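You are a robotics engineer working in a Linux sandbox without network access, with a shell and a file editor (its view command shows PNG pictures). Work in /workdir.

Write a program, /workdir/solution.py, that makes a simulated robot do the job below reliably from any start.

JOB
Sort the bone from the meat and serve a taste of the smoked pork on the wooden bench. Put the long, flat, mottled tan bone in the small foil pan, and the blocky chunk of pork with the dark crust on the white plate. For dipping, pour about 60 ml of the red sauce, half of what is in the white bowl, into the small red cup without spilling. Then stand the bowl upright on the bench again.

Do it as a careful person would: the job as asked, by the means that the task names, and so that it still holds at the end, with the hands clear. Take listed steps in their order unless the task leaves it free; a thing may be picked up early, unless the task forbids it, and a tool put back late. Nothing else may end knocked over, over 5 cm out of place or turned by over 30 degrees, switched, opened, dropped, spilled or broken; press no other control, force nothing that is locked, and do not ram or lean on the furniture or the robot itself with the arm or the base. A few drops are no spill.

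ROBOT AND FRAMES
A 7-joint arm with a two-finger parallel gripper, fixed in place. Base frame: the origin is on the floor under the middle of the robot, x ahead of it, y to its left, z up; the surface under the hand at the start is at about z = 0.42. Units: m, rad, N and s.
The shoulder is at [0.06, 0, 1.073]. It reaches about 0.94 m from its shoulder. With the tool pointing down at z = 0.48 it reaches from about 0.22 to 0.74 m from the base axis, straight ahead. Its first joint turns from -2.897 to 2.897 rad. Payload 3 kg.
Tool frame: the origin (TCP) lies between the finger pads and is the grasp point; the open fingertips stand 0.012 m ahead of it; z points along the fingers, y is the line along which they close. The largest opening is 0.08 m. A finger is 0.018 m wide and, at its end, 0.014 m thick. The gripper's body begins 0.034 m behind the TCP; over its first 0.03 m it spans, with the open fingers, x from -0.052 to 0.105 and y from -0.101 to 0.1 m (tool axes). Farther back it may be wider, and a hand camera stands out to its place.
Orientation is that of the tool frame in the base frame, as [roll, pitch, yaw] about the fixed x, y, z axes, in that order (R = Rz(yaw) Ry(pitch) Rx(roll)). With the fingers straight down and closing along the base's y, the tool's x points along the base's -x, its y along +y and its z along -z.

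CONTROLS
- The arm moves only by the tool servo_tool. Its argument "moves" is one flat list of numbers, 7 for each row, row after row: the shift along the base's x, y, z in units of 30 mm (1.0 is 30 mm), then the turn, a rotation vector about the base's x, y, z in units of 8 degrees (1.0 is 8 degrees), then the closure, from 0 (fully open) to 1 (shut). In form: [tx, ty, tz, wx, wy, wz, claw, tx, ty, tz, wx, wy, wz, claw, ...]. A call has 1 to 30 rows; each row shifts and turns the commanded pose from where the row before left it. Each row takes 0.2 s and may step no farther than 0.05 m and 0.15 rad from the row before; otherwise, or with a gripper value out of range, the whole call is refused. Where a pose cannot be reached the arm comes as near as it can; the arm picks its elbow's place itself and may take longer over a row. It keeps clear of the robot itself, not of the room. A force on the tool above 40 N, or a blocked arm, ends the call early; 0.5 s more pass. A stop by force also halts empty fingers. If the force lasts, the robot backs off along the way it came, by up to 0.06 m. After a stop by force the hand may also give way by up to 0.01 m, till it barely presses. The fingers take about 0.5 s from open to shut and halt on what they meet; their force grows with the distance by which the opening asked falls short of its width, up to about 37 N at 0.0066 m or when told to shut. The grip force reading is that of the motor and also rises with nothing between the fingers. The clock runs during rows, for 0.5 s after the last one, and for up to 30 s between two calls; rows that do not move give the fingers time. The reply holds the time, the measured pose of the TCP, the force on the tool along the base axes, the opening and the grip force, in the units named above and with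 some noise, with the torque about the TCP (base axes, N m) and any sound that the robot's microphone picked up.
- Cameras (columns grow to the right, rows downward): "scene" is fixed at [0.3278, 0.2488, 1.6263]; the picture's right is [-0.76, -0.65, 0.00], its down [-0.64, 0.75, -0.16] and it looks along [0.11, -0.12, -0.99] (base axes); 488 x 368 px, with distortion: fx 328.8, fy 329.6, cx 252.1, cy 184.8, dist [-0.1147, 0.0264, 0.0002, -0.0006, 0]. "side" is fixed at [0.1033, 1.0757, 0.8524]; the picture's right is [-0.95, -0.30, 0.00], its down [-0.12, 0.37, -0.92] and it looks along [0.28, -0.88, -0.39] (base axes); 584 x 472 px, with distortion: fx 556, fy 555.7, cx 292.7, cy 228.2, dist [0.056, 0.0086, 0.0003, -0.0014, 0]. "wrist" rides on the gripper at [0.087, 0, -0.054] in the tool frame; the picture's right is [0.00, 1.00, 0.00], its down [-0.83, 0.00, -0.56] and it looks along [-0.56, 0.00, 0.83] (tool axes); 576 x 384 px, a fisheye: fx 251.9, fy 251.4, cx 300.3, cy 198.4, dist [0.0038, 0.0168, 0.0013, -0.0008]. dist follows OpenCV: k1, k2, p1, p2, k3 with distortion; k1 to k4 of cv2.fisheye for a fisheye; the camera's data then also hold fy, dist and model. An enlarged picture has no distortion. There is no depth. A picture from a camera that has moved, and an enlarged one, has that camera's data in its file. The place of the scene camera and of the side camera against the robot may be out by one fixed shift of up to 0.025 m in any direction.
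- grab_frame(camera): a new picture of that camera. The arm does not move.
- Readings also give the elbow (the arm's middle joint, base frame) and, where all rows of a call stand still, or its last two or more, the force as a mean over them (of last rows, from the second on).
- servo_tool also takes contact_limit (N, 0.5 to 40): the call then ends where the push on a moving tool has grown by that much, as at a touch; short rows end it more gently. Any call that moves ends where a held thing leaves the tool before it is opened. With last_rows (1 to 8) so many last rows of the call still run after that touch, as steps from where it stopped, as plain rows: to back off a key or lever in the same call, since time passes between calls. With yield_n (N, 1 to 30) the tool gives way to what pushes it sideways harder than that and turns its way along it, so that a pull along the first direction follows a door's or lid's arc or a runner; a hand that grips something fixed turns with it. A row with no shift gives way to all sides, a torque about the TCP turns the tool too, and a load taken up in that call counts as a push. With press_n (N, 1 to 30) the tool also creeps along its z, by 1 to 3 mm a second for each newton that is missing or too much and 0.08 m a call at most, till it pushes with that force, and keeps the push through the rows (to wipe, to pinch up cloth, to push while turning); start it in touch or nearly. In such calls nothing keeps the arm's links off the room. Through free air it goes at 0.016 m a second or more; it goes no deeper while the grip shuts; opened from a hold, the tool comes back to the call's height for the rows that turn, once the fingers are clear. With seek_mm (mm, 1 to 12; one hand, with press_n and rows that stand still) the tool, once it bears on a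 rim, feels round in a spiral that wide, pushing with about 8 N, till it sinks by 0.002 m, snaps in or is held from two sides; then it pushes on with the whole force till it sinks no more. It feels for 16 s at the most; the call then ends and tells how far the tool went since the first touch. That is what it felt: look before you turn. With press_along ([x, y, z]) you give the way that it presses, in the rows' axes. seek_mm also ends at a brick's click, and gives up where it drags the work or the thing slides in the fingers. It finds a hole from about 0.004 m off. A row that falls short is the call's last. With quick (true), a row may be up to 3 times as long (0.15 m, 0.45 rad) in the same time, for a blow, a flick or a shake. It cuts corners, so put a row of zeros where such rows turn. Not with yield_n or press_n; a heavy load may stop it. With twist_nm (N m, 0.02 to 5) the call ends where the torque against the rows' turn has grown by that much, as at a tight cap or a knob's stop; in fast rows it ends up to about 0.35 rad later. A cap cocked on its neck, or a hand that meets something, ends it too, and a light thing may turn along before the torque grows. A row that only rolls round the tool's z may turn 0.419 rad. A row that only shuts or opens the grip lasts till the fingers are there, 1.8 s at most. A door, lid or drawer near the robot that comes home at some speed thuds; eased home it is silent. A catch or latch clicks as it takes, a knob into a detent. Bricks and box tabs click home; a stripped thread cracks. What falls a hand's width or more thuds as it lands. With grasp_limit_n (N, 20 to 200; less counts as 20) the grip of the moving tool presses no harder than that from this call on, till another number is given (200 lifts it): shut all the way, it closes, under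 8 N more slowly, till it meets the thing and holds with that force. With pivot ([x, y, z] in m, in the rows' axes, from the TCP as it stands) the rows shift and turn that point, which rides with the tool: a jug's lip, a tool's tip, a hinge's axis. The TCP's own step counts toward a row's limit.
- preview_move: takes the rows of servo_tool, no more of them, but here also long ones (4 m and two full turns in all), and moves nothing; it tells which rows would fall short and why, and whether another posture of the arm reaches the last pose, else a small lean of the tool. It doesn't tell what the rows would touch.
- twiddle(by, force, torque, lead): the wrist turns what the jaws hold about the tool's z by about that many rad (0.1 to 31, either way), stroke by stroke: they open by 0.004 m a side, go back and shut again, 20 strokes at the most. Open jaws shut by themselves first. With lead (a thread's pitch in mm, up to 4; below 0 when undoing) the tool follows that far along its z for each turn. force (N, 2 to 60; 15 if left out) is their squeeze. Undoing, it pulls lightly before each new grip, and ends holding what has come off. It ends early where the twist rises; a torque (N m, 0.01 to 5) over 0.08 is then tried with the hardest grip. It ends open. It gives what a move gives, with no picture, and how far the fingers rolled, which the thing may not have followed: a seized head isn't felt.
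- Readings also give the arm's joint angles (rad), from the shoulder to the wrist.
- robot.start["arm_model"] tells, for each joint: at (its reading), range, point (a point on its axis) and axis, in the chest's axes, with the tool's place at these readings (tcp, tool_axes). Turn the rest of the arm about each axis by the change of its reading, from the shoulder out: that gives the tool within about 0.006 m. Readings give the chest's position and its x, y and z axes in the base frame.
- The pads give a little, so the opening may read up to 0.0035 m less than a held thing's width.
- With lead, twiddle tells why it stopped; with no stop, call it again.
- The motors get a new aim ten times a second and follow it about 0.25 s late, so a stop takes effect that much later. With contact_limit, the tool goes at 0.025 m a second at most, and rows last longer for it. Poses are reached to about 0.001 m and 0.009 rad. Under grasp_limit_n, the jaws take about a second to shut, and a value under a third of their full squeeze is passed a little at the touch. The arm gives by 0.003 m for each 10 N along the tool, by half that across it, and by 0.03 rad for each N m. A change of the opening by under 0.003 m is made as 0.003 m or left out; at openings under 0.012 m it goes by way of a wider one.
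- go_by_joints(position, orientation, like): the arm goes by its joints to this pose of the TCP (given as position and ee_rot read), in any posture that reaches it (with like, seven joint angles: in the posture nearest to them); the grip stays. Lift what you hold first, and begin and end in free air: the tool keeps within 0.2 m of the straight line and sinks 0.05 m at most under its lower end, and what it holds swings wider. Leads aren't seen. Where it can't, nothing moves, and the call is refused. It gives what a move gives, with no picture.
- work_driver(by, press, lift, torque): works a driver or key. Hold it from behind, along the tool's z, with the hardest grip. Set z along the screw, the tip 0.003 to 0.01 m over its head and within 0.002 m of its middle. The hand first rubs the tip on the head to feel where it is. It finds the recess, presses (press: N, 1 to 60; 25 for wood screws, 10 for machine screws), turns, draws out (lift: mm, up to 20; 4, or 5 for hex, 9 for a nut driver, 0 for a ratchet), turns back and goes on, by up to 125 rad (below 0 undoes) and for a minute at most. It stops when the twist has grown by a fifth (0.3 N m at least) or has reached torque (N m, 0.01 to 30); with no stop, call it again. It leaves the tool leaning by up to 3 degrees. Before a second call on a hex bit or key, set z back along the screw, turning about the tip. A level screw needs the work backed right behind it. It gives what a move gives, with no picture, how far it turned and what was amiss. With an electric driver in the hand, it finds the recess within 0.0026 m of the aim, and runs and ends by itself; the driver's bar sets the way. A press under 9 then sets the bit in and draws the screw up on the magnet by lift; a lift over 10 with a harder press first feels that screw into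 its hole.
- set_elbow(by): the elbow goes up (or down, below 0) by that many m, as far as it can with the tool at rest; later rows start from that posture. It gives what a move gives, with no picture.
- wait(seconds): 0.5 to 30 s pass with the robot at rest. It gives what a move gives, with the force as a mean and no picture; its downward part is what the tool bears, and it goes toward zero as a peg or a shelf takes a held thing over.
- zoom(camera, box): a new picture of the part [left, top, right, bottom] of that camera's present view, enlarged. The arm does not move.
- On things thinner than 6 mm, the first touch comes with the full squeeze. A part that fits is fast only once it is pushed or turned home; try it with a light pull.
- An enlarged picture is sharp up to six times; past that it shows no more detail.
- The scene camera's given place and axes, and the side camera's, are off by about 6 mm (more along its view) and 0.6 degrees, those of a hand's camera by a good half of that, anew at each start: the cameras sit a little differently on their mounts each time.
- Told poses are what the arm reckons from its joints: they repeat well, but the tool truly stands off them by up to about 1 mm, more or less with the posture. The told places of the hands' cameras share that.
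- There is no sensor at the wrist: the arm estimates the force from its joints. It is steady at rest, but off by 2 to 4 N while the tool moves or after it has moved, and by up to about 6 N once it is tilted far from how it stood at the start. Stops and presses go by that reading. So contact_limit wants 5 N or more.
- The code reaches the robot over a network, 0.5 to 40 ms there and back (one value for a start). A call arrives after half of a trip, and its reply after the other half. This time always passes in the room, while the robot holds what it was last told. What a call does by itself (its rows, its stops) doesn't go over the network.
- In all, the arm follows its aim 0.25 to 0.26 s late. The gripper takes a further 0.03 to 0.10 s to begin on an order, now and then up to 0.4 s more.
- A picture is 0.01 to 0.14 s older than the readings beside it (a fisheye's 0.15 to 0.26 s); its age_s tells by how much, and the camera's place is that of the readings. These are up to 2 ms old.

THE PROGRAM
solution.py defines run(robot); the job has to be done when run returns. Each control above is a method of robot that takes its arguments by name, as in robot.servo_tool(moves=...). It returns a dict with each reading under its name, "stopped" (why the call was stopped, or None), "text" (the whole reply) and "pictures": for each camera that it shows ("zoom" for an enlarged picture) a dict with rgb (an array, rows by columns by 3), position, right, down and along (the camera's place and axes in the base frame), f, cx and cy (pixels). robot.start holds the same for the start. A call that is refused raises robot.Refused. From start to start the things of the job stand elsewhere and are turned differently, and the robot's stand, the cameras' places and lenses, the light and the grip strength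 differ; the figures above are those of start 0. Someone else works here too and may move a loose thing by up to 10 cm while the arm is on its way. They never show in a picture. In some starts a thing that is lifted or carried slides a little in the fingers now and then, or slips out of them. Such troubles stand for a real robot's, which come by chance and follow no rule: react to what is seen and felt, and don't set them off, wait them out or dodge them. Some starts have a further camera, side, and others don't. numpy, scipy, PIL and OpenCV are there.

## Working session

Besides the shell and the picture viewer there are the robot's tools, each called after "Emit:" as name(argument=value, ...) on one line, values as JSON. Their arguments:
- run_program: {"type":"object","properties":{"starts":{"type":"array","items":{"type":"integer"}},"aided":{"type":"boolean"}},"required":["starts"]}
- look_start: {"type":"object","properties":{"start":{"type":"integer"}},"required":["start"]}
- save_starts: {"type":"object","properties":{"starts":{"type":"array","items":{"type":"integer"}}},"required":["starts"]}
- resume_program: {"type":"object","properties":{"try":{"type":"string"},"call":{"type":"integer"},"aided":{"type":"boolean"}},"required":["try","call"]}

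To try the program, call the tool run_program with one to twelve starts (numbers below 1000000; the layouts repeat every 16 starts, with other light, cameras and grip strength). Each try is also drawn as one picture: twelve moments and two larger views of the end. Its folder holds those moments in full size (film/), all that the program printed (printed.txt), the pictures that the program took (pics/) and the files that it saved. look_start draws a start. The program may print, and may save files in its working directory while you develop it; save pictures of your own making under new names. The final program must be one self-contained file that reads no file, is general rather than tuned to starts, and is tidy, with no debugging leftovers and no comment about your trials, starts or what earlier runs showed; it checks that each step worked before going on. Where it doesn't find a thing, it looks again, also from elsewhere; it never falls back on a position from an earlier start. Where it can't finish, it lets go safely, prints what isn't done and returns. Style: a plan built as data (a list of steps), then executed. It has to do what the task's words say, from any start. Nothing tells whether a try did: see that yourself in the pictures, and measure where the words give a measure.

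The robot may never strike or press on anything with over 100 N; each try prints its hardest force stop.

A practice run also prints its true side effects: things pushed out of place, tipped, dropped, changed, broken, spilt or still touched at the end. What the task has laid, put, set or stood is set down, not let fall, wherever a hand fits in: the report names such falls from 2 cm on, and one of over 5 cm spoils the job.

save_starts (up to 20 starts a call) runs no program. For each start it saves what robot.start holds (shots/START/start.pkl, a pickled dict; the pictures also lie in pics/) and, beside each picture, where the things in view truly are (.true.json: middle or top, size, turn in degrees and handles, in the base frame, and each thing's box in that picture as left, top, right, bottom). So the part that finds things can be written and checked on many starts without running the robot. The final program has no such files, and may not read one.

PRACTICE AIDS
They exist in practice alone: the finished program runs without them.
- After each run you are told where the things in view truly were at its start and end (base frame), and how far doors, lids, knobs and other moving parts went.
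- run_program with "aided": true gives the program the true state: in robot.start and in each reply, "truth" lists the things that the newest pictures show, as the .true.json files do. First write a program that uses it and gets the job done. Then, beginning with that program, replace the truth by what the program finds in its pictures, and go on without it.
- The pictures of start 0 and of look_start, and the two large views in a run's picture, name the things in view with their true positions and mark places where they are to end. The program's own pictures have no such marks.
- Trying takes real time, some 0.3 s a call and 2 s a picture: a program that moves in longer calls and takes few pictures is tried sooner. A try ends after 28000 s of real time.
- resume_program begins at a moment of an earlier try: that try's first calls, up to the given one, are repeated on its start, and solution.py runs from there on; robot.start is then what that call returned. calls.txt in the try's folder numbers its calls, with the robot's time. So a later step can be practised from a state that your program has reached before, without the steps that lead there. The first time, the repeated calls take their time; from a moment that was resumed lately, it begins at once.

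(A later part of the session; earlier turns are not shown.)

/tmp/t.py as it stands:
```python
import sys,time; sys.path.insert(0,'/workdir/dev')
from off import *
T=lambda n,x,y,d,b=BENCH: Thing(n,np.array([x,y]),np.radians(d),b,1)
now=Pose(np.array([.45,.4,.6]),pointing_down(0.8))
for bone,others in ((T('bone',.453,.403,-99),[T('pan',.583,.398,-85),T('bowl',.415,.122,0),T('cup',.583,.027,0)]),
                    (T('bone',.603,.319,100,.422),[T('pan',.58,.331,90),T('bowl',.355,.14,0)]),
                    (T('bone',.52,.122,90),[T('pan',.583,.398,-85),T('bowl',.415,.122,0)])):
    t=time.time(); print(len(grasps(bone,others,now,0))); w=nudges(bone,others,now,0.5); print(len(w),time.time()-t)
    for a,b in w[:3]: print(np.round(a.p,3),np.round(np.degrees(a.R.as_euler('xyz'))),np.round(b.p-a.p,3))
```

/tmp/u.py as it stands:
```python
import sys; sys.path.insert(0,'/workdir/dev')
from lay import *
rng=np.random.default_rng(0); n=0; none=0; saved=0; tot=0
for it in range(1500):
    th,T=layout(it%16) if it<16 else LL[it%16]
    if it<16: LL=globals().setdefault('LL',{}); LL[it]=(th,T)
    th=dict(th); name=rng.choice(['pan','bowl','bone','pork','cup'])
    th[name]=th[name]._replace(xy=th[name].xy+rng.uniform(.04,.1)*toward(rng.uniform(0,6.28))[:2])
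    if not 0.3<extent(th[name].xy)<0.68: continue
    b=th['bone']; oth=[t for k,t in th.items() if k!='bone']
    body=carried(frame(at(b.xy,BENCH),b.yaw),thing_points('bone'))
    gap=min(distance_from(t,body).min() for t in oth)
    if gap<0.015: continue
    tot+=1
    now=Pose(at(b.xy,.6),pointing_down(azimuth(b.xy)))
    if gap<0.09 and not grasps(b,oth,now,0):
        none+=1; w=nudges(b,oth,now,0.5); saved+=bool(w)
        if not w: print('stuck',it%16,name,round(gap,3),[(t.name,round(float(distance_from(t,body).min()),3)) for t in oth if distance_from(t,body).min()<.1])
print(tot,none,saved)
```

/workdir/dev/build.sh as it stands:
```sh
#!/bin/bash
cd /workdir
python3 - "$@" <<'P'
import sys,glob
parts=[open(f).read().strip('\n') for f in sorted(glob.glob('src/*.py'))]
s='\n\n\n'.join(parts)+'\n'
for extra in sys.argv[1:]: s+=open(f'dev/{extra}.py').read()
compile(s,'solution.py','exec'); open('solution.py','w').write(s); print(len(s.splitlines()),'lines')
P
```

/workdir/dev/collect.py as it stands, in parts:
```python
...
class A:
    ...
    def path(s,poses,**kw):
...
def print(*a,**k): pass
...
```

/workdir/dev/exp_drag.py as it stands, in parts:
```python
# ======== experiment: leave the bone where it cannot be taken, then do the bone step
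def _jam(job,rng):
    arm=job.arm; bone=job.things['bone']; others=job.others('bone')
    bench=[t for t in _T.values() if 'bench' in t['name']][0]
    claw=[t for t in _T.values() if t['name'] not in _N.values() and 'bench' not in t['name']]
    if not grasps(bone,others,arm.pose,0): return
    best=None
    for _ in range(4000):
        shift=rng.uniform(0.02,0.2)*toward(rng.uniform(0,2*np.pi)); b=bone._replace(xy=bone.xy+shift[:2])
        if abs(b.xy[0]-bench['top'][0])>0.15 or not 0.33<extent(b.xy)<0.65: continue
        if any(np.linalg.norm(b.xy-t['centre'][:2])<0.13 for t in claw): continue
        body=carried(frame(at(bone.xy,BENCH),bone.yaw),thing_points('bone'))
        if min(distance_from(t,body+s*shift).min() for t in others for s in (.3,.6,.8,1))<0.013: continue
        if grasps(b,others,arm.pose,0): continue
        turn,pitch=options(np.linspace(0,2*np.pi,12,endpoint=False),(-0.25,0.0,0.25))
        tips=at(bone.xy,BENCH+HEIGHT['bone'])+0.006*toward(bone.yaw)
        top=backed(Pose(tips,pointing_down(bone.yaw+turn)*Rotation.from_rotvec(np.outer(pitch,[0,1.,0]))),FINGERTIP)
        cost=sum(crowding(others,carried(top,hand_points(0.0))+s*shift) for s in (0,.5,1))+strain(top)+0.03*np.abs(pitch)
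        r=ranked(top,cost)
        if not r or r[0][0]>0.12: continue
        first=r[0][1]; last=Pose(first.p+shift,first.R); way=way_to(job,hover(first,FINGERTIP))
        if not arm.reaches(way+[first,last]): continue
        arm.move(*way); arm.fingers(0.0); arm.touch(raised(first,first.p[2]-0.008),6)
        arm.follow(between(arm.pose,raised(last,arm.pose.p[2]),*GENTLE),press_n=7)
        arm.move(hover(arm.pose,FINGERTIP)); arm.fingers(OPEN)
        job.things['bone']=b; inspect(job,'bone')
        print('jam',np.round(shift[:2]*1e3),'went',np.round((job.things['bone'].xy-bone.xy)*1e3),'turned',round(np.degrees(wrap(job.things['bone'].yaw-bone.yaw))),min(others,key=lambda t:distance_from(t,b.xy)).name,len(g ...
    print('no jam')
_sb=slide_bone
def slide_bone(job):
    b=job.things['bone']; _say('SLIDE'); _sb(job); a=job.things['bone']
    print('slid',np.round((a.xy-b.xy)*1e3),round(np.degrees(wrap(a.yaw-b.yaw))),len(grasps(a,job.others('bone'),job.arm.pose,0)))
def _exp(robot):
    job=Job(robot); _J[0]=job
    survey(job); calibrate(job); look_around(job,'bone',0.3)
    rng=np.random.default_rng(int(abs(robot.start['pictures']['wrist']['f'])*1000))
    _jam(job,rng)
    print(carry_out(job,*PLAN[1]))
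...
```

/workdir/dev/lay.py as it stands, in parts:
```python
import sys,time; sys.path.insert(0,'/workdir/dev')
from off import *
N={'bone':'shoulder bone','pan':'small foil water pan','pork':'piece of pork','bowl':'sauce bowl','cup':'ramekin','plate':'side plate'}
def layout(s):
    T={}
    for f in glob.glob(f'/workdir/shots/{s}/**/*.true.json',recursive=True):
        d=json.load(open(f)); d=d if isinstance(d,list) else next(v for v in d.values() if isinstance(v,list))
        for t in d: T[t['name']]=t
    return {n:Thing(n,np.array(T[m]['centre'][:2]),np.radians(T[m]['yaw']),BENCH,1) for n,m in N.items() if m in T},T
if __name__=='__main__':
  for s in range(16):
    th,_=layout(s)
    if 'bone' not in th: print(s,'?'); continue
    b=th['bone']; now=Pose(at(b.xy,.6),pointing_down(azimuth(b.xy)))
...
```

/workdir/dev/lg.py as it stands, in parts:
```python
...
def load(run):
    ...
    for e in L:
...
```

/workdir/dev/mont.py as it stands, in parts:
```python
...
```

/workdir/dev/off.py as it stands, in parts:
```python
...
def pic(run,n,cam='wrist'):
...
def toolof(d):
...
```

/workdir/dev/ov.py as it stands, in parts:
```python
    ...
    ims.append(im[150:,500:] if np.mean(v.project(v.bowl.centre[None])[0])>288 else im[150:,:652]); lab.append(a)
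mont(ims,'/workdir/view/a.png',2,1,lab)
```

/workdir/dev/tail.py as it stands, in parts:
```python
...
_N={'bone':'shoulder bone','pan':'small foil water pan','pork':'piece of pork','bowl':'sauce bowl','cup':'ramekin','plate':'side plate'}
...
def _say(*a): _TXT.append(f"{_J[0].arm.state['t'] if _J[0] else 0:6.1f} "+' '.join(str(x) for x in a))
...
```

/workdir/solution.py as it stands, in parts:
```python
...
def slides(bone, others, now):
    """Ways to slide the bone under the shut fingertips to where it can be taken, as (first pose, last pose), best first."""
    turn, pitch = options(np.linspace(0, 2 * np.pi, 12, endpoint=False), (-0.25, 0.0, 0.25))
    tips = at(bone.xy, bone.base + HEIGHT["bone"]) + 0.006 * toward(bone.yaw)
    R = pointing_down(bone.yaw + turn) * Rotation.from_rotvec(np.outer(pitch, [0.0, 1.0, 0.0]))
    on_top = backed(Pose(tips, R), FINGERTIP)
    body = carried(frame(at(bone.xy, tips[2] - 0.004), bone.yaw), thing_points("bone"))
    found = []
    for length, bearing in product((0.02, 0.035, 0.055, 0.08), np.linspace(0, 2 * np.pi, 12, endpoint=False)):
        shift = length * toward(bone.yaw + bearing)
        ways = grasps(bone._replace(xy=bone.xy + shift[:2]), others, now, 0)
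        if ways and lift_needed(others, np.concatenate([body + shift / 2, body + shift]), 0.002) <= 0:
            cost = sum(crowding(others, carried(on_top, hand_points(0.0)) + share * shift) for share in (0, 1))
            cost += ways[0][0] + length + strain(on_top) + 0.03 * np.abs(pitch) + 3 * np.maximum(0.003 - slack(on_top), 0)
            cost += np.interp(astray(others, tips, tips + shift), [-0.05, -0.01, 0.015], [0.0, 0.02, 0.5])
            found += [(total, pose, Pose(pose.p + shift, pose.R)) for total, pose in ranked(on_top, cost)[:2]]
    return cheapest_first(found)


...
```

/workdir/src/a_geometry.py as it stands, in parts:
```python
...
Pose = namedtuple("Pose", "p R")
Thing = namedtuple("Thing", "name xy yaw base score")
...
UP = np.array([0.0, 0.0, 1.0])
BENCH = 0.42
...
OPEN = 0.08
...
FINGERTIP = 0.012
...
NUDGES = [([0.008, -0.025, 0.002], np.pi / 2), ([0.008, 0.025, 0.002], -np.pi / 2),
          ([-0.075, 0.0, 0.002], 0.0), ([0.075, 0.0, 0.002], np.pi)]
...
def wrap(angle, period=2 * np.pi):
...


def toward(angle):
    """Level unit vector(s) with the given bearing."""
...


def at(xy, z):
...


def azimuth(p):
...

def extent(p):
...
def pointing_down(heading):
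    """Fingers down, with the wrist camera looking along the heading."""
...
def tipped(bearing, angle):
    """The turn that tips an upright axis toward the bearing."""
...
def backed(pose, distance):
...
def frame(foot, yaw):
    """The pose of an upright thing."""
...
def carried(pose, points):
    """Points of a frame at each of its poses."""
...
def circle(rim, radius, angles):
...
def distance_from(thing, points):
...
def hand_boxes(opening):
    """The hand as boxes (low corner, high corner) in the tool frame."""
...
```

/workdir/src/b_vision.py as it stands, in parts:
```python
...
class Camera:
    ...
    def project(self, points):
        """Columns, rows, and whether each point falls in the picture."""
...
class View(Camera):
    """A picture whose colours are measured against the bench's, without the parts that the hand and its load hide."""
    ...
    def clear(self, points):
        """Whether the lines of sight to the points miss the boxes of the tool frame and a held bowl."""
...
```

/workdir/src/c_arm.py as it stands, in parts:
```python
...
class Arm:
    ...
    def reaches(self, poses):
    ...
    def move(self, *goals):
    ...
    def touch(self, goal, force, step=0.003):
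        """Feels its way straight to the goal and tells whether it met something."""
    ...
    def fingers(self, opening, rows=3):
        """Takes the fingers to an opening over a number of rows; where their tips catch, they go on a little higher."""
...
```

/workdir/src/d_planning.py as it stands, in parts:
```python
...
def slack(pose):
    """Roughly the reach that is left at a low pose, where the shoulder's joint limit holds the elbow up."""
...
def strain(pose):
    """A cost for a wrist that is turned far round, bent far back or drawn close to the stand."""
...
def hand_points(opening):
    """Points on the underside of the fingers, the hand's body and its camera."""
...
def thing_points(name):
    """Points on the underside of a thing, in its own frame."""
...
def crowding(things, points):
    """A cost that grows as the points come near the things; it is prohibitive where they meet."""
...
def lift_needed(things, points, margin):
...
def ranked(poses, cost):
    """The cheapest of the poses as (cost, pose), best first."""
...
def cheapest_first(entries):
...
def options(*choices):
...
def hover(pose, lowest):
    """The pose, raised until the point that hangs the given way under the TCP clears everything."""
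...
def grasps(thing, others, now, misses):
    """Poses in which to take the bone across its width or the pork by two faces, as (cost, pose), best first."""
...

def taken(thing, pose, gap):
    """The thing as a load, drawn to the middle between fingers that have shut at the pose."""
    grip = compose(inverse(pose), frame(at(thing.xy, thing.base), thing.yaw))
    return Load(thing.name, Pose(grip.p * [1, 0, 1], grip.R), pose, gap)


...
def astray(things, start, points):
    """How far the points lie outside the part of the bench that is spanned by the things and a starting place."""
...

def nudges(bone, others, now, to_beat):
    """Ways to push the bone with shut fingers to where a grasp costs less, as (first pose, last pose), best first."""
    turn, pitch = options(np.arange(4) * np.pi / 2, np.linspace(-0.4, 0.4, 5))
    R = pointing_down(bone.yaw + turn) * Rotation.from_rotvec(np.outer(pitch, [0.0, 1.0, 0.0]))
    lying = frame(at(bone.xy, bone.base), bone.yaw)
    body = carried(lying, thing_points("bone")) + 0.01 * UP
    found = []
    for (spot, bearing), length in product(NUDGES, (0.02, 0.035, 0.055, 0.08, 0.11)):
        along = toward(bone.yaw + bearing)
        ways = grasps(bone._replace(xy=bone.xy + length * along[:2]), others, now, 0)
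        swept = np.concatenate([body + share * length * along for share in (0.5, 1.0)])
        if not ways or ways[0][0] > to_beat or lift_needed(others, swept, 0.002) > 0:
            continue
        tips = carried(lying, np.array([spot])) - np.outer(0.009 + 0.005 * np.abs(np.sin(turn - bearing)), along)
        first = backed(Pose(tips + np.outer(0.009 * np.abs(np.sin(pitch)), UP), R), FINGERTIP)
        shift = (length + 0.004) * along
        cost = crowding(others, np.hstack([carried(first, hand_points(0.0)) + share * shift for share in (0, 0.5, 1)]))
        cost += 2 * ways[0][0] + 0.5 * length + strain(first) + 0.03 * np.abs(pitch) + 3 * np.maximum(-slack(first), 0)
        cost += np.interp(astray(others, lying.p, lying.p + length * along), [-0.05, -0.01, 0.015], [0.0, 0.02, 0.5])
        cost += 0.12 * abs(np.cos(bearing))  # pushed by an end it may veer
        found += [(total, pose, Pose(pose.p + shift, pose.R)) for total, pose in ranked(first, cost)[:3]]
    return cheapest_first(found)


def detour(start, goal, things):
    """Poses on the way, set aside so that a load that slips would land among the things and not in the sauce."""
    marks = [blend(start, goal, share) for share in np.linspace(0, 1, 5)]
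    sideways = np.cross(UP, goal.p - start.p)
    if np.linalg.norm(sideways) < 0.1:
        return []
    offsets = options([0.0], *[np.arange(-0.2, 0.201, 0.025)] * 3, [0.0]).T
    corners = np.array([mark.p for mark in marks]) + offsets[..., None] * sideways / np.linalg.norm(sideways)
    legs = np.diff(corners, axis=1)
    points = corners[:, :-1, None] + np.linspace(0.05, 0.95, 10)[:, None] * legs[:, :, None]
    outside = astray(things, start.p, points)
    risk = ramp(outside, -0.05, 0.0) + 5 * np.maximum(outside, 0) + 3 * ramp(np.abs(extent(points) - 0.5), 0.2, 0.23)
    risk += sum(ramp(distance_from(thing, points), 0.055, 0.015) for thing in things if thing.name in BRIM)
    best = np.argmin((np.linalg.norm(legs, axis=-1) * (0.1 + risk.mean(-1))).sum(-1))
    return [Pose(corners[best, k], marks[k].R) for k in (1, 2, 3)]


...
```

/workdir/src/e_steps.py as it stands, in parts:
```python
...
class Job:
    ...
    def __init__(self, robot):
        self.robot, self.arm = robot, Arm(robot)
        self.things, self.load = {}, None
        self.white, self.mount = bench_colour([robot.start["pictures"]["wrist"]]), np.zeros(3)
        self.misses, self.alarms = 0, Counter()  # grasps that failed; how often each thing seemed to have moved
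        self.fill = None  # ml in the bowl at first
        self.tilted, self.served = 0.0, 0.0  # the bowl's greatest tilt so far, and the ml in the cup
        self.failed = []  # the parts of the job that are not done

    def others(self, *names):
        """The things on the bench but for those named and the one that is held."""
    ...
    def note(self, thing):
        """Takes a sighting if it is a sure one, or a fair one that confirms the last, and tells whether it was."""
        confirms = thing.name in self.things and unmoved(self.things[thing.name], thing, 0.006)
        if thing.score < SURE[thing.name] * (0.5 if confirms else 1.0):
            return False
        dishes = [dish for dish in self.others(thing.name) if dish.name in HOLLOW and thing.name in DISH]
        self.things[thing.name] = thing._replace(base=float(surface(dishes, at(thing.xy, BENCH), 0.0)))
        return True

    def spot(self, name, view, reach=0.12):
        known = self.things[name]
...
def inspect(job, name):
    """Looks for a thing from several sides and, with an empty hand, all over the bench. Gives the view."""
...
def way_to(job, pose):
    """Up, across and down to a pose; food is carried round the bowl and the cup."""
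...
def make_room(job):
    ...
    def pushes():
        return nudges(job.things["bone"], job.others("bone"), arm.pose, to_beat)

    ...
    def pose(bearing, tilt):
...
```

```bash
cd /workdir; cat > /tmp/v.py <<'E'
import sys,time; sys.path.insert(0,'/workdir/dev')
import off
from off import *
src=open('/workdir/src/d_planning.py').read()
a=src.index('def nudges('); b=src.index('def detour(')
f=src[a:b].replace("        if not ways or ways","        print(round(bearing,1),length,round(ways[0][0],3) if ways else None,round(lift_needed(others, swept, 0.002),3),round(astray(others, lying.p, lying.p + length * along),3))\n        if not ways or ways").replace("        found +=","        print('      ->',round(cost.min(),3))\n        found +=")
exec(f)
T=lambda n,x,y,d,b=BENCH: Thing(n,np.array([x,y]),np.radians(d),b,1)
now=Pose(np.array([.45,.4,.6]),pointing_down(0.8))
nudges(T('bone',.453,.403,-99),[T('pan',.583,.398,-85),T('bowl',.415,.122,0),T('cup',.583,.027,0),T('plate',.43,-.244,0),T('pork',.696,-.115,0)],now,0.5)
E
python3 /tmp/v.py
```

```text
1.6 0.02 None -0.01 -0.055
1.6 0.035 None 0.04 -0.059
1.6 0.055 None 0.04 -0.064
1.6 0.08 None 0.04 -0.071
1.6 0.11 None 0.04 -0.079
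-1.6 0.02 0.104 -0.01 -0.028
      -> 0.273
-1.6 0.035 0.096 -0.01 -0.013
      -> 0.27
-1.6 0.055 0.043 -0.01 0.006
      -> 0.491
-1.6 0.08 0.003 -0.01 0.031
      -> 0.589
-1.6 0.11 0.002 -0.01 0.061
      -> 0.601
0.0 0.02 None -0.01 -0.05
0.0 0.035 0.123 -0.01 -0.051
      -> 0.397
0.0 0.055 0.087 -0.01 -0.052
      -> 0.335
0.0 0.08 0.046 -0.01 -0.054
      -> 0.266
0.0 0.11 0.026 -0.01 -0.056
      -> 0.242
3.1 0.02 None -0.01 -0.03
3.1 0.035 None -0.01 -0.016
3.1 0.055 None -0.01 0.003
3.1 0.08 0.253 -0.01 0.027
      -> 1.179
3.1 0.11 0.202 -0.01 0.056
      -> 1.093
```

```bash
cd /workdir; cat > /tmp/w.py <<'E'
import sys; sys.path.insert(0,'/workdir/dev')
from off import *
from mont import mont
ims=[]
for run,ns in (('060_start141',(3,6,8)),('060_start135',(3,6,8))):
    xs=np.arange(0.15,0.9,0.002); ys=np.arange(0.8,-0.7,-0.002)
    P=np.stack(np.broadcast_arrays(xs[::-1,None],ys[None,:],BENCH),-1)
    out=np.zeros(P.shape,np.uint8); best=np.full(P.shape[:2],9.)
    for f in sorted(glob.glob(f'runs/{run}/pics/*_wrist.png'))[1:4]:
        d=pic(run,int(f.split('/')[-1][:3])); v=View(d,np.zeros(3),np.zeros(3),toolof(d),list(hand_boxes(0.08)))
        c,r,ok=v.project(P); ok&=v.clear(P); im=cv2.remap(d['rgb'],c.astype('f4'),r.astype('f4'),1)
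        dist=np.linalg.norm(P-v.position,axis=-1); m=ok&(dist<best); out[m]=im[m]; best[m]=dist[m]
    out=out[:,:,::-1].copy()
    for x in np.arange(0.25,0.81,0.05):
        r=int((xs[-1]-x)/0.002); cv2.line(out,(0,r),(60,r),(0,255,255),1); cv2.line(out,(330,r),(345,r),(0,255,255),1); cv2.putText(out,f'{x:.2f}',(62,r+4),0,0.4,(0,255,255))
    ims.append(out)
cv2.imwrite('view/a.png',np.vstack(ims))
E
python3 /tmp/w.py
```

```text
(no output)
```

View /workdir/view/a.png

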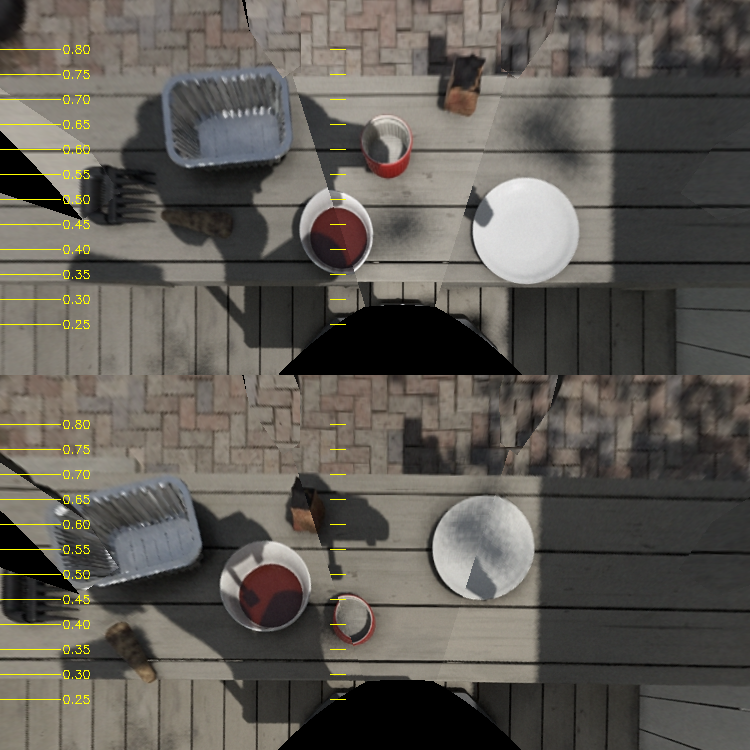

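```bash
cd /workdir; python3 - <<'E'
def edit(p,pairs):
    s=open(p).read()
    for a,b in pairs:
        assert s.count(a)==1,(a,s.count(a)); s=s.replace(a,b)
    open(p,'w').write(s)
edit('src/d_planning.py',[("(0.02, 0.035, 0.055, 0.08, 0.11)","(0.02, 0.035, 0.055, 0.08)"),("0.12 * abs(np.cos(bearing))","0.18 * abs(np.cos(bearing))"),
 ("def nudges(bone, others, now, to_beat):","def nudges(bone, origin, others, now, to_beat):"),
 ("astray(others, lying.p, lying.p + length * along)","astray(others, origin, lying.p + length * along)"),
 ("cost += 2 * ways[0][0] + 0.5 * length","cost += ways[0][0] + 0.15 * length")])
edit('src/e_steps.py',[('''nudges(job.things["bone"], job.others("bone"), arm.pose, to_beat)''','''nudges(job.things["bone"], job.origins["bone"], job.others("bone"), arm.pose, to_beat)'''),
 ('''        self.things, self.load = {}, None
''','''        self.things, self.load = {}, None
        self.origins = {}  # where each thing was first seen
'''),
 ('''        return True

    def spot''','''        self.origins.setdefault(thing.name, thing.xy)
        return True

    def spot''')])
s=open('dev/exp_drag.py').read()
a=s.index("def _jam"); b=s.index("_sb=")
s=s[:a]+'''def _jam(job,rng):
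    arm=job.arm
    bench=[t for t in _T.values() if 'bench' in t['name']][0]
    claw=[t for t in _T.values() if t['name'] not in _N.values() and 'bench' not in t['name']]
    for attempt in range(5):
        bone=job.things['bone']; others=job.others('bone')
        if not grasps(bone,others,arm.pose,0): print('jammed by',min(others,key=lambda t:distance_from(t,bone.xy)).name,round(min(distance_from(t,bone.xy) for t in others)*1e3)); job.origins['bone']=bone.xy; return
        found=[]
        turn,pitch=options(np.arange(4)*np.pi/2,(-0.2,0,0.2))
        R=pointing_down(bone.yaw+turn)*Rotation.from_rotvec(np.outer(pitch,[0,1.,0]))
        lying=frame(at(bone.xy,BENCH),bone.yaw); body=carried(lying,thing_points('bone'))
        for (spot,bearing),length in product(NUDGES,np.arange(0.02,0.2,0.01)):
            along=toward(bone.yaw+bearing); b=bone._replace(xy=bone.xy+length*along[:2])
            if abs(b.xy[0]-bench['top'][0])>0.15 or not 0.33<extent(b.xy)<0.65: continue
            if any(np.linalg.norm(b.xy-t['centre'][:2])<0.13 for t in claw): continue
            if min(distance_from(t,body+s*length*along).min() for t in others for s in (.3,.6,.8,1))<0.016: continue
            if grasps(b,others,arm.pose,0): continue
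            tips=carried(lying,np.array([spot]))-np.outer(0.009+0.005*np.abs(np.sin(turn-bearing)),along)
            if any(np.linalg.norm(tips[0,:2]-t['centre'][:2])<0.09 for t in claw): continue
            first=backed(Pose(tips+np.outer(0.009*np.abs(np.sin(pitch)),UP),R),FINGERTIP); shift=(length+0.004)*along
            cost=crowding(others,np.hstack([carried(first,hand_points(0.0))+s*shift for s in (0,.25,.5,.75,1)]))+strain(first)+.03*np.abs(pitch)+0.1*abs(np.cos(bearing))+rng.uniform(0,.1)
            found+=[(c,p,Pose(p.p+shift,p.R),b) for c,p in ranked(first,cost)[:1]]
        for first,last,b in cheapest_first(found):
            way=way_to(job,hover(first,FINGERTIP))
            if arm.reaches(way+[first,last]): break
        else: print('no jam'); return
        arm.move(*way); arm.fingers(0.0); arm.touch(first,8) or arm.touch(last,8)
        arm.move(hover(arm.pose,FINGERTIP)); arm.fingers(OPEN)
        job.things['bone']=b; inspect(job,'bone')
        print('jam',np.round((b.xy-bone.xy)*1e3),'went',np.round((job.things['bone'].xy-bone.xy)*1e3),'turned',round(np.degrees(wrap(job.things['bone'].yaw-bone.yaw))))
'''+'''_sb=make_room
def make_room(job):
    b=job.things['bone']; _say('ROOM'); _sb(job); a=job.things['bone']
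    w=grasps(a,job.others('bone'),job.arm.pose,0)
    if a is not b: print('pushed',np.round((a.xy-b.xy)*1e3),round(np.degrees(wrap(a.yaw-b.yaw))),round(w[0][0],3) if w else None)
'''+s[s.index("def _exp"):]
open('dev/exp_drag.py','w').write(s)
E
sed -i 's/nudges(bone,others,now,0.5)/nudges(bone,bone.xy,others,now,0.5)/' /tmp/t.py; python3 /tmp/t.py; dev/build.sh tail exp_drag
```

```text
0
15 0.2170717716217041
[0.481 0.391 0.437] [180.  23. 171.] [-0.024  0.004  0.   ]
[0.481 0.391 0.437] [180.  23. 171.] [-0.039  0.006  0.   ]
[0.481 0.391 0.437] [-180.  -23.   -9.] [-0.024  0.004  0.   ]
0
0 0.17306804656982422
0
4 0.18501639366149902
[0.525 0.033 0.437] [-180.  -23.  180.] [0.    0.084 0.   ]
[0.525 0.033 0.437] [-180.  -23.  180.] [0.    0.059 0.   ]
[0.525 0.033 0.437] [-180.   23.   -0.] [0.    0.084 0.   ]
1504 lines
```

Emit:
run_program(starts=[141,118,124,126,115,116,120,127], aided=true)

```text
start 141: the program ran to its end; ended at 128 s after 62 calls; force stops 0; side effects: none; picture: runs/062_start141/film.png
truly, at the start (base frame, m): shoulder bone middle [0.453, 0.403, 0.426], turned -99.0 degrees; small foil water pan middle [0.614, 0.324, 0.445], turned -85.0 degrees; piece of pork middle [0.696, -0.115, 0.447], turned 82.0 degrees; side plate middle [0.43, -0.244, 0.43], turned -90.0 degrees; sauce bowl middle [0.415, 0.122, 0.451], turned -176.0 degrees; ramekin middle [0.583, 0.027, 0.443], turned -11.0 degrees; right deck bench top [0.54, 0.1, 0.42], turned -90.0 degrees
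truly, at the end (base frame, m): shoulder bone middle [0.614, 0.329, 0.43], turned 101.0 degrees; small foil water pan middle [0.614, 0.324, 0.445], turned -85.0 degrees; piece of pork middle [0.696, -0.115, 0.447], turned 82.0 degrees; side plate middle [0.43, -0.244, 0.43], turned -90.0 degrees; sauce bowl middle [0.415, 0.122, 0.451], turned -176.0 degrees; ramekin middle [0.583, 0.027, 0.443], turned -11.0 degrees; right deck bench top [0.54, 0.1, 0.42], turned -90.0 degrees; meat claw middle [0.5, 0.556, 0.431], turned -90.0 degrees
jam [30. -5.] went [28. -3.] turned 6
no jam
True

start 118: the program ran to its end; ended at 189 s after 102 calls; force stops 0; side effects: none; picture: runs/062_start118/film.png
truly, at the start (base frame, m): shoulder bone middle [0.38, 0.437, 0.426], turned 0.0 degrees; small foil water pan middle [0.58, 0.437, 0.445], turned -90.0 degrees; piece of pork middle [0.623, 0.082, 0.447], turned 73.0 degrees; side plate middle [0.554, -0.351, 0.43], turned 2.0 degrees; sauce bowl middle [0.411, 0.159, 0.451], turned -49.0 degrees; ramekin middle [0.329, -0.067, 0.443], turned -100.0 degrees; right deck bench top [0.49, -0.15, 0.42], turned -90.0 degrees
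truly, at the end (base frame, m): shoulder bone middle [0.459, 0.295, 0.426], turned -8.0 degrees; small foil water pan middle [0.58, 0.437, 0.445], turned -90.0 degrees; piece of pork middle [0.623, 0.082, 0.447], turned 73.0 degrees; side plate middle [0.554, -0.351, 0.43], turned 2.0 degrees; sauce bowl middle [0.411, 0.159, 0.451], turned -49.0 degrees; ramekin middle [0.329, -0.067, 0.443], turned -100.0 degrees; right deck bench top [0.49, -0.15, 0.42], turned -90.0 degrees
jam [   0. -130.] went [  -4. -131.] turned -8
jam [ 89. -13.] went [ 82. -11.] turned 0
jammed by bowl 68
Trying to put the bone in the foil pan: no way to push the bone into the open is clear and in reach.
Trying to put the bone in the foil pan: no way to push the bone into the open is clear and in reach.
Trying to put the bone in the foil pan: no way to push the bone into the open is clear and in reach.
Trying to put the bone in the foil pan: no way to push the bone into the open is clear and in reach.
Trying to put the bone in the foil pan: no way to push the bone into the open is clear and in reach.
Trying to put the bone in the foil pan: no way to push the bone into the open is clear and in reach.
Trying to put the bone in the foil pan: no way to push the bone into the open is clear and in reach.
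Trying to put the bone in the foil pan: no way to push the bone into the open is clear and in reach.
False

start 124: the program ran to its end; ended at 109 s after 55 calls; force stops 0; side effects: none; picture: runs/062_start124/film.png
truly, at the start (base frame, m): shoulder bone middle [0.393, 0.121, 0.426], turned 123.0 degrees; small foil water pan middle [0.59, 0.118, 0.445], turned -7.0 degrees; piece of pork middle [0.629, -0.08, 0.447], turned -79.0 degrees; side plate middle [0.44, -0.484, 0.43], turned 76.0 degrees; sauce bowl middle [0.466, -0.149, 0.451], turned -177.0 degrees; ramekin middle [0.402, -0.294, 0.443], turned -79.0 degrees; right deck bench top [0.54, -0.15, 0.42], turned -90.0 degrees; meat claw middle [0.5, 0.34, 0.431], turned -90.0 degrees
truly, at the end (base frame, m): shoulder bone middle [0.593, 0.117, 0.43], turned -8.0 degrees; small foil water pan middle [0.59, 0.118, 0.445], turned -7.0 degrees; piece of pork middle [0.629, -0.08, 0.447], turned -79.0 degrees; side plate middle [0.44, -0.484, 0.43], turned 76.0 degrees; sauce bowl middle [0.466, -0.149, 0.451], turned -177.0 degrees; ramekin middle [0.402, -0.294, 0.443], turned -79.0 degrees; right deck bench top [0.54, -0.15, 0.42], turned -90.0 degrees; meat claw middle [0.5, 0.34, 0.431], turned -90.0 degrees
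no jam
True

start 126: the program ran to its end; ended at 152 s after 77 calls; force stops 0; side effects: none; picture: runs/062_start126/film.png
truly, at the start (base frame, m): shoulder bone middle [0.38, 0.436, 0.426], turned 0.0 degrees; small foil water pan middle [0.623, 0.351, 0.445], turned -93.0 degrees; piece of pork middle [0.566, 0.142, 0.447], turned -117.0 degrees; side plate middle [0.539, -0.22, 0.43], turned -27.0 degrees; sauce bowl middle [0.359, 0.177, 0.451], turned -73.0 degrees; ramekin middle [0.58, 0.038, 0.443], turned 179.0 degrees; right deck bench top [0.49, -0.15, 0.42], turned -90.0 degrees
truly, at the end (base frame, m): shoulder bone middle [0.623, 0.345, 0.43], turned 62.0 degrees; small foil water pan middle [0.623, 0.351, 0.445], turned -93.0 degrees; piece of pork middle [0.566, 0.142, 0.447], turned -117.0 degrees; side plate middle [0.539, -0.22, 0.43], turned -27.0 degrees; sauce bowl middle [0.359, 0.177, 0.451], turned -73.0 degrees; ramekin middle [0.58, 0.038, 0.443], turned 179.0 degrees; right deck bench top [0.49, -0.15, 0.42], turned -90.0 degrees; meat claw middle [0.45, 0.664, 0.431], turned -90.0 degrees
jam [   0. -100.] went [  -2. -101.] turned -8
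jammed by bowl 82
pushed [ 4. 31.] 6 0.008
True

start 115: the program ran to its end; ended at 151 s after 76 calls; force stops 0; side effects: none; picture: runs/062_start115/film.png
truly, at the start (base frame, m): shoulder bone middle [0.462, 0.315, 0.426], turned -165.0 degrees; small foil water pan middle [0.661, 0.305, 0.445], turned -85.0 degrees; piece of pork middle [0.63, 0.021, 0.447], turned 51.0 degrees; side plate middle [0.573, -0.381, 0.43], turned 153.0 degrees; sauce bowl middle [0.441, 0.143, 0.451], turned -123.0 degrees; ramekin middle [0.508, -0.08, 0.443], turned 29.0 degrees; right deck bench top [0.54, -0.1, 0.42], turned -90.0 degrees; meat claw middle [0.5, 0.61, 0.431], turned -90.0 degrees
truly, at the end (base frame, m): shoulder bone middle [0.659, 0.303, 0.43], turned -72.0 degrees; small foil water pan middle [0.661, 0.305, 0.445], turned -85.0 degrees; piece of pork middle [0.63, 0.021, 0.447], turned 51.0 degrees; side plate middle [0.573, -0.381, 0.43], turned 153.0 degrees; sauce bowl middle [0.441, 0.143, 0.451], turned -123.0 degrees; ramekin middle [0.508, -0.08, 0.443], turned 29.0 degrees; right deck bench top [0.54, -0.1, 0.42], turned -90.0 degrees; meat claw middle [0.5, 0.61, 0.431], turned -90.0 degrees
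jam [-48. -14.] went [-48. -14.] turned -2
jammed by bowl 84
pushed [-6. 33.] -6 0.007
True

start 116: the program ran to its end; ended at 98 s after 54 calls; force stops 0; side effects: none; picture: runs/062_start116/film.png
truly, at the start (base frame, m): shoulder bone middle [0.609, -0.038, 0.426], turned 40.0 degrees; small foil water pan middle [0.721, -0.17, 0.445], turned -135.0 degrees; piece of pork middle [0.545, -0.289, 0.447], turned -82.0 degrees; side plate middle [0.161, -0.519, 0.43], turned -63.0 degrees; sauce bowl middle [0.436, -0.175, 0.451], turned 55.0 degrees; ramekin middle [0.351, -0.359, 0.443], turned 47.0 degrees; right deck bench top [0.311, -0.453, 0.42], turned -135.0 degrees; meat claw middle [0.79, 0.083, 0.431], turned -135.0 degrees
truly, at the end (base frame, m): shoulder bone middle [0.714, -0.18, 0.43], turned 18.0 degrees; small foil water pan middle [0.721, -0.17, 0.445], turned -135.0 degrees; piece of pork middle [0.545, -0.289, 0.447], turned -82.0 degrees; side plate middle [0.161, -0.519, 0.43], turned -63.0 degrees; sauce bowl middle [0.436, -0.175, 0.451], turned 55.0 degrees; ramekin middle [0.351, -0.359, 0.443], turned 47.0 degrees; right deck bench top [0.311, -0.453, 0.42], turned -135.0 degrees; meat claw middle [0.79, 0.083, 0.431], turned -135.0 degrees
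no jam
True

start 120: the program ran to its end; ended at 120 s after 61 calls; force stops 0; side effects: none; picture: runs/062_start120/film.png
truly, at the start (base frame, m): shoulder bone middle [0.41, 0.389, 0.426], turned -4.0 degrees; small foil water pan middle [0.63, 0.372, 0.445], turned -90.0 degrees; piece of pork middle [0.629, 0.144, 0.447], turned -42.0 degrees; side plate middle [0.432, -0.29, 0.43], turned -70.0 degrees; sauce bowl middle [0.444, 0.236, 0.451], turned -84.0 degrees; ramekin middle [0.398, 0.021, 0.443], turned -42.0 degrees; right deck bench top [0.54, -0.1, 0.42], turned -90.0 degrees
truly, at the end (base frame, m): shoulder bone middle [0.629, 0.367, 0.43], turned 86.0 degrees; small foil water pan middle [0.63, 0.372, 0.445], turned -90.0 degrees; piece of pork middle [0.629, 0.144, 0.447], turned -42.0 degrees; side plate middle [0.432, -0.29, 0.43], turned -70.0 degrees; sauce bowl middle [0.444, 0.236, 0.451], turned -84.0 degrees; ramekin middle [0.398, 0.021, 0.443], turned -42.0 degrees; right deck bench top [0.54, -0.1, 0.42], turned -90.0 degrees; meat claw middle [0.5, 0.6, 0.431], turned -90.0 degrees
jam [ -2. -30.] went [ -4. -30.] turned -8
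no jam
True

start 127: the program ran to its end; ended at 165 s after 82 calls; force stops 0; side effects: none; picture: runs/062_start127/film.png
truly, at the start (base frame, m): shoulder bone middle [0.357, 0.25, 0.426], turned 148.0 degrees; small foil water pan middle [0.633, 0.303, 0.445], turned -82.0 degrees; piece of pork middle [0.641, 0.053, 0.447], turned 149.0 degrees; side plate middle [0.523, -0.462, 0.43], turned 32.0 degrees; sauce bowl middle [0.394, 0.049, 0.451], turned -180.0 degrees; ramekin middle [0.433, -0.197, 0.443], turned -30.0 degrees; right deck bench top [0.49, -0.15, 0.42], turned -90.0 degrees
truly, at the end (base frame, m): shoulder bone middle [0.631, 0.3, 0.43], turned -81.0 degrees; small foil water pan middle [0.633, 0.303, 0.445], turned -82.0 degrees; piece of pork middle [0.641, 0.053, 0.447], turned 149.0 degrees; side plate middle [0.523, -0.462, 0.43], turned 32.0 degrees; sauce bowl middle [0.394, 0.049, 0.451], turned -180.0 degrees; ramekin middle [0.433, -0.197, 0.443], turned -30.0 degrees; right deck bench top [0.49, -0.15, 0.42], turned -90.0 degrees; meat claw middle [0.45, 0.391, 0.431], turned -90.0 degrees
jam [ 93. -58.] went [ 92. -55.] turned 0
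jammed by bowl 79
pushed [17. 27.] -6 0.017
True
```

```bash
cd /workdir; python3 - <<'E'
def edit(p,pairs):
    s=open(p).read()
    for a,b in pairs:
        assert s.count(a)==1,(a,s.count(a)); s=s.replace(a,b)
    open(p,'w').write(s)
edit('src/d_planning.py',[
('''def nudges(bone, origin, others, now, to_beat):
    """Ways to push the bone with shut fingers to where a grasp costs less, as (first pose, last pose), best first."""''',
'''def nudges(bone, origin, others, now, to_beat, twice=False):
    """Ways to push the bone with shut fingers, as (first pose, last pose), best first.

    They lead to where a grasp costs less than the one to beat or, if it may be pushed twice, to where a second push does.
    """'''),
('''        ways = grasps(bone._replace(xy=bone.xy + length * along[:2]), others, now, 0)
        swept = np.concatenate([body + share * length * along for share in (0.5, 1.0)])
        if not ways or ways[0][0] > to_beat or lift_needed(others, swept, 0.002) > 0:
            continue
''','''        moved = bone._replace(xy=bone.xy + length * along[:2])
        if lift_needed(others, np.vstack([body + share * length * along for share in (0.5, 1.0)]), 0.002) > 0:
            continue
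        grasp = grasp_cost(moved, others, now)
        if grasp >= to_beat and not (twice and nudges(moved, origin, others, now, to_beat)):
            continue
'''),
("cost += ways[0][0] + 0.15 * length","cost += min(grasp, 0.15) + 0.15 * length"),
('''def taken(thing''','''def grasp_cost(thing, others, now):
    return min([cost for cost, _ in grasps(thing, others, now, 0)], default=1.0)


def taken(thing''')])
E
sed -i 's/w=nudges(b,oth,now,0.5)/w=nudges(b,b.xy,oth,now,0.5) or nudges(b,b.xy,oth,now,0.5,True)/' /tmp/u.py; time timeout 500 python3 /tmp/u.py
cat > /tmp/v.py <<'E'
import sys,time; sys.path.insert(0,'/workdir/dev')
from off import *
T=lambda n,x,y,d,b=BENCH: Thing(n,np.array([x,y]),np.radians(d),b,1)
now=Pose(np.array([.45,.4,.6]),pointing_down(0.8)); b=T('bone',.459,.295,-8); t=time.time()
for a,c in nudges(b,b.xy,[T('pan',.58,.437,-90),T('bowl',.411,.159,0),T('cup',.329,-.067,0),T('plate',.554,-.351,0),T('pork',.623,.082,0)],now,0.5,True)[:4]: print(np.round(a.p,3),np.round(c.p-a.p,3))
print(time.time()-t)
E
python3 /tmp/v.py
```

```text
stuck 10 bowl 0.018 [('pan', 0.056), ('bowl', 0.018)]
stuck 8 bone 0.038 [('pan', 0.038), ('bowl', 0.044)]
stuck 9 bowl 0.02 [('pan', 0.078), ('bowl', 0.02)]
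stuck 8 bone 0.023 [('pan', 0.038), ('bowl', 0.023)]
stuck 8 bone 0.018 [('pan', 0.051), ('bowl', 0.018)]
stuck 8 bone 0.031 [('pan', 0.031), ('bowl', 0.057)]
stuck 10 bone 0.015 [('pan', 0.065), ('bowl', 0.015)]
stuck 8 bone 0.018 [('pan', 0.018), ('bowl', 0.079)]
stuck 3 bowl 0.023 [('pan', 0.053), ('bowl', 0.023)]
stuck 9 bone 0.019 [('pan', 0.077), ('bowl', 0.019)]
1179 41 31
[0.471 0.323 0.437] [-0.003 -0.024  0.   ]
[0.471 0.325 0.436] [-0.003 -0.024  0.   ]
[0.471 0.325 0.436] [-0.005 -0.039  0.   ]
[0.371 0.307 0.434] [ 0.039 -0.005  0.   ]
2.3101069927215576
real	0m45.529s
user	0m40.642s
sys	0m5.052s
```

```bash
cd /workdir; sed -i "s/        if not w: print('stuck'/        if not w: import pickle; pickle.dump([tuple(t) for t in [b]+oth],open(f'\/tmp\/stuck{none}.pkl','wb'))\n        if not w: print('stuck'/" /tmp/u.py; timeout 500 python3 /tmp/u.py >/dev/null; cat > /tmp/v.py <<'E'
import sys,time,pickle; sys.path.insert(0,'/workdir/dev')
from off import *
ims=[]
for f in sorted(glob.glob('/tmp/stuck*.pkl')):
    b,*oth=[Thing(*t) for t in pickle.load(open(f,'rb'))]
    now=Pose(at(b.xy,.6),pointing_down(azimuth(b.xy)))
    xs=b.xy[0]+np.arange(0.22,-0.22,-0.002); ys=b.xy[1]+np.arange(0.22,-0.22,-0.002)
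    P=np.stack(np.broadcast_arrays(xs[:,None],ys[None,:],BENCH),-1); im=np.full(P.shape,255,np.uint8)
    im[astray(oth,b.xy,P)>0]=220
    for t in oth: im[distance_from(t,P)<0]=(200,120,80)
    im[distance_from(b,P)<0]=(0,120,200)
    for i in range(10,220,10):
        for j in range(10,220,10):
            if abs(i-110)<=70 and abs(j-110)<=70 and grasp_cost(b._replace(xy=P[i,j,:2]),oth,now)<.5: cv2.circle(im,(j,i),2,(0,160,0),-1)
    ims.append(np.pad(im,((2,2),(2,2),(0,0))))
cv2.imwrite('view/a.png',np.vstack([np.hstack(ims[:5]),np.hstack(ims[5:10])]))
E
python3 /tmp/v.py
```

```text
(no output)
```

View /workdir/view/a.png

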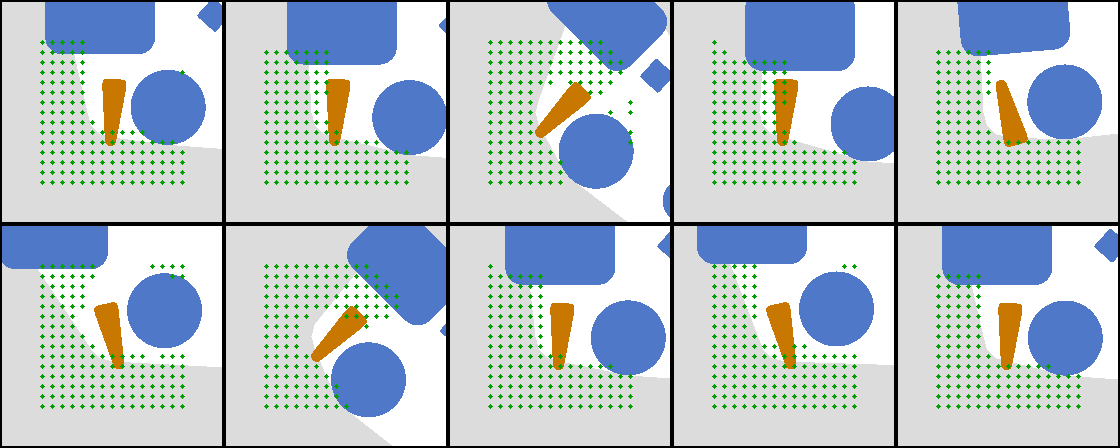

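```bash
cd /workdir; python3 - <<'E'
p='src/d_planning.py'; s=open(p).read()
a=s.index('def nudges('); b=s.index('def detour(')
s=s[:a]+'''def nudges(bone, origin, others, now, to_beat):
    """Ways to push the bone with shut fingers to where a grasp costs less, as (first pose, last pose), best first."""
    turn, lean = options(np.radians(np.arange(0, 360, 15)), np.linspace(0, 0.45, 4))
    half = 0.009 * np.abs(np.cos(turn)) + 0.014 * np.abs(np.sin(turn))  # of the fingertips' size along the push
    lying = frame(at(bone.xy, bone.base), bone.yaw)
    body = carried(lying, thing_points("bone")) + 0.01 * UP
    found = []
    for (spot, bearing), length in product(NUDGES, (0.02, 0.035, 0.055, 0.08)):
        along, R = toward(bone.yaw + bearing), tipped(bone.yaw + bearing, lean) * pointing_down(bone.yaw + bearing + turn)
        grasp = grasp_cost(bone._replace(xy=bone.xy + length * along[:2]), others, now)
        if grasp >= to_beat or lift_needed(others, np.vstack([body + length / 2 * along, body + length * along]), 0.002) > 0:
            continue
        tips = carried(lying, np.array([spot])) - np.outer(half, along) + np.outer(half * np.sin(lean), UP)
        first, shift = backed(Pose(tips, R), FINGERTIP), (length + 0.004) * along
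        hand = carried(first, hand_points(0.0))
        cost = crowding(others, np.hstack([hand, hand + shift / 2, hand + shift])) + (lift_needed([bone], hand, 0.0) > 0)
        cost += grasp + strain(first) + 3 * np.maximum(-slack(first), 0) + 0.15 * length + 0.03 * lean
        cost += 0.18 * abs(np.cos(bearing)) + 0.03 * np.abs(np.sin(2 * turn))  # pushed by an end or a corner it may veer
        cost += np.interp(astray(others, origin, lying.p + length * along), [-0.05, -0.01, 0.015], [0.0, 0.02, 0.5])
        found += [(total, pose, Pose(pose.p + shift, pose.R)) for total, pose in ranked(first, cost)[:3]]
    return cheapest_first(found)


'''+s[b:]
open(p,'w').write(s)
E
rm /tmp/stuck*.pkl; sed -i 's/ or nudges(b,b.xy,oth,now,0.5,True)//' /tmp/u.py; time timeout 500 python3 /tmp/u.py; python3 /tmp/t.py
```

```text
stuck 10 bowl 0.018 [('pan', 0.056), ('bowl', 0.018)]
stuck 9 bowl 0.02 [('pan', 0.078), ('bowl', 0.02)]
stuck 8 bone 0.023 [('pan', 0.038), ('bowl', 0.023)]
stuck 8 bone 0.018 [('pan', 0.051), ('bowl', 0.018)]
stuck 3 bone 0.018 [('pan', 0.082), ('bowl', 0.018)]
stuck 10 bone 0.015 [('pan', 0.065), ('bowl', 0.015)]
stuck 3 bowl 0.023 [('pan', 0.053), ('bowl', 0.023)]
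stuck 5 pan 0.026 [('pan', 0.026), ('pork', 0.05), ('bowl', 0.095)]
stuck 3 bowl 0.029 [('pan', 0.053), ('bowl', 0.029)]
stuck 9 bowl 0.015 [('pan', 0.078), ('bowl', 0.015)]
stuck 9 bone 0.019 [('pan', 0.077), ('bowl', 0.019)]
stuck 3 bowl 0.019 [('pan', 0.053), ('bowl', 0.019)]
1179 41 29
0
9 0.24187517166137695
[0.48  0.391 0.437] [180.  26. 171.] [-0.024  0.004  0.   ]
[0.48  0.391 0.437] [180.  26. 171.] [-0.039  0.006  0.   ]
[0.48  0.391 0.437] [180. -26.  -9.] [-0.024  0.004  0.   ]
0
0 0.15308141708374023
0
0 0.19456982612609863
real	0m29.470s
user	0m25.861s
sys	0m3.803s
```

```bash
cd /workdir; python3 - <<'E'
p='src/d_planning.py'; s=open(p).read()
def rep(a,b):
    global s
    assert s.count(a)==1,a; s=s.replace(a,b)
rep('''    turn, lean = options(np.radians(np.arange(0, 360, 15)), np.linspace(0, 0.45, 4))
    half = 0.009 * np.abs(np.cos(turn)) + 0.014 * np.abs(np.sin(turn))  # of the fingertips' size along the push
''','''    turn, aside, lean = options(np.radians(np.arange(0, 360, 30)), np.radians([-90, -45, 0, 45, 90]), (0, 0.22, 0.45))
    corners = options((-0.009, 0.009), (-0.014, 0.014), [0.0]).T  # of the two fingertips together
''')
rep('''        along, R = toward(bone.yaw + bearing), tipped(bone.yaw + bearing, lean) * pointing_down(bone.yaw + bearing + turn)
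''','''        along = toward(bone.yaw + bearing)
''')
rep('''        tips = carried(lying, np.array([spot])) - np.outer(half, along) + np.outer(half * np.sin(lean), UP)
''','''        R = tipped(bone.yaw + bearing + aside, lean) * pointing_down(bone.yaw + bearing + turn)
        edges = carried(Pose(np.zeros(3), R), corners)
        tips = carried(lying, np.array([spot])) - np.outer((edges @ along).max(1), along) + np.outer((edges @ UP).max(1), UP)
''')
open(p,'w').write(s)
E
time timeout 500 python3 /tmp/u.py; python3 /tmp/t.py; awk 'length>125' src/*.py
```

```text
stuck 10 bowl 0.018 [('pan', 0.056), ('bowl', 0.018)]
stuck 8 bone 0.023 [('pan', 0.038), ('bowl', 0.023)]
stuck 10 bone 0.015 [('pan', 0.065), ('bowl', 0.015)]
stuck 3 bowl 0.023 [('pan', 0.053), ('bowl', 0.023)]
stuck 3 bowl 0.029 [('pan', 0.053), ('bowl', 0.029)]
stuck 9 bone 0.019 [('pan', 0.077), ('bowl', 0.019)]
stuck 3 bowl 0.019 [('pan', 0.053), ('bowl', 0.019)]
1179 41 34
0
18 0.4108703136444092
[0.481 0.387 0.44 ] [161.  18. 168.] [-0.024  0.004  0.   ]
[0.479 0.391 0.437] [180.  26. 171.] [-0.024  0.004  0.   ]
[0.481 0.387 0.44 ] [161.  18. 168.] [-0.039  0.006  0.   ]
0
0 0.14976859092712402
0
6 0.28122735023498535
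[0.525 0.033 0.437] [-180.  -26.  180.] [0.    0.084 0.   ]
[0.525 0.038 0.439] [154.   0. -90.] [0.    0.084 0.   ]
[0.525 0.038 0.439] [-154.    0.   90.] [0.    0.084 0.   ]
real	0m41.670s
user	0m34.061s
sys	0m7.805s
```

```bash
cd /workdir; sed -i 's/0.15 \* length + 0.03 \* lean$/0.15 * length + lean * (0.03 + 0.04 * np.abs(aside))/' src/d_planning.py; awk 'length>125' src/*.py; python3 /tmp/t.py | head -5; dev/build.sh tail
```

```text
        cost += grasp + strain(first) + 3 * np.maximum(-slack(first), 0) + 0.15 * length + lean * (0.03 + 0.04 * np.abs(aside))
0
18 0.35173773765563965
[0.479 0.391 0.437] [180.  26. 171.] [-0.024  0.004  0.   ]
[0.479 0.391 0.437] [180.  26. 171.] [-0.039  0.006  0.   ]
[0.479 0.391 0.437] [180. -26.  -9.] [-0.024  0.004  0.   ]
1465 lines
```

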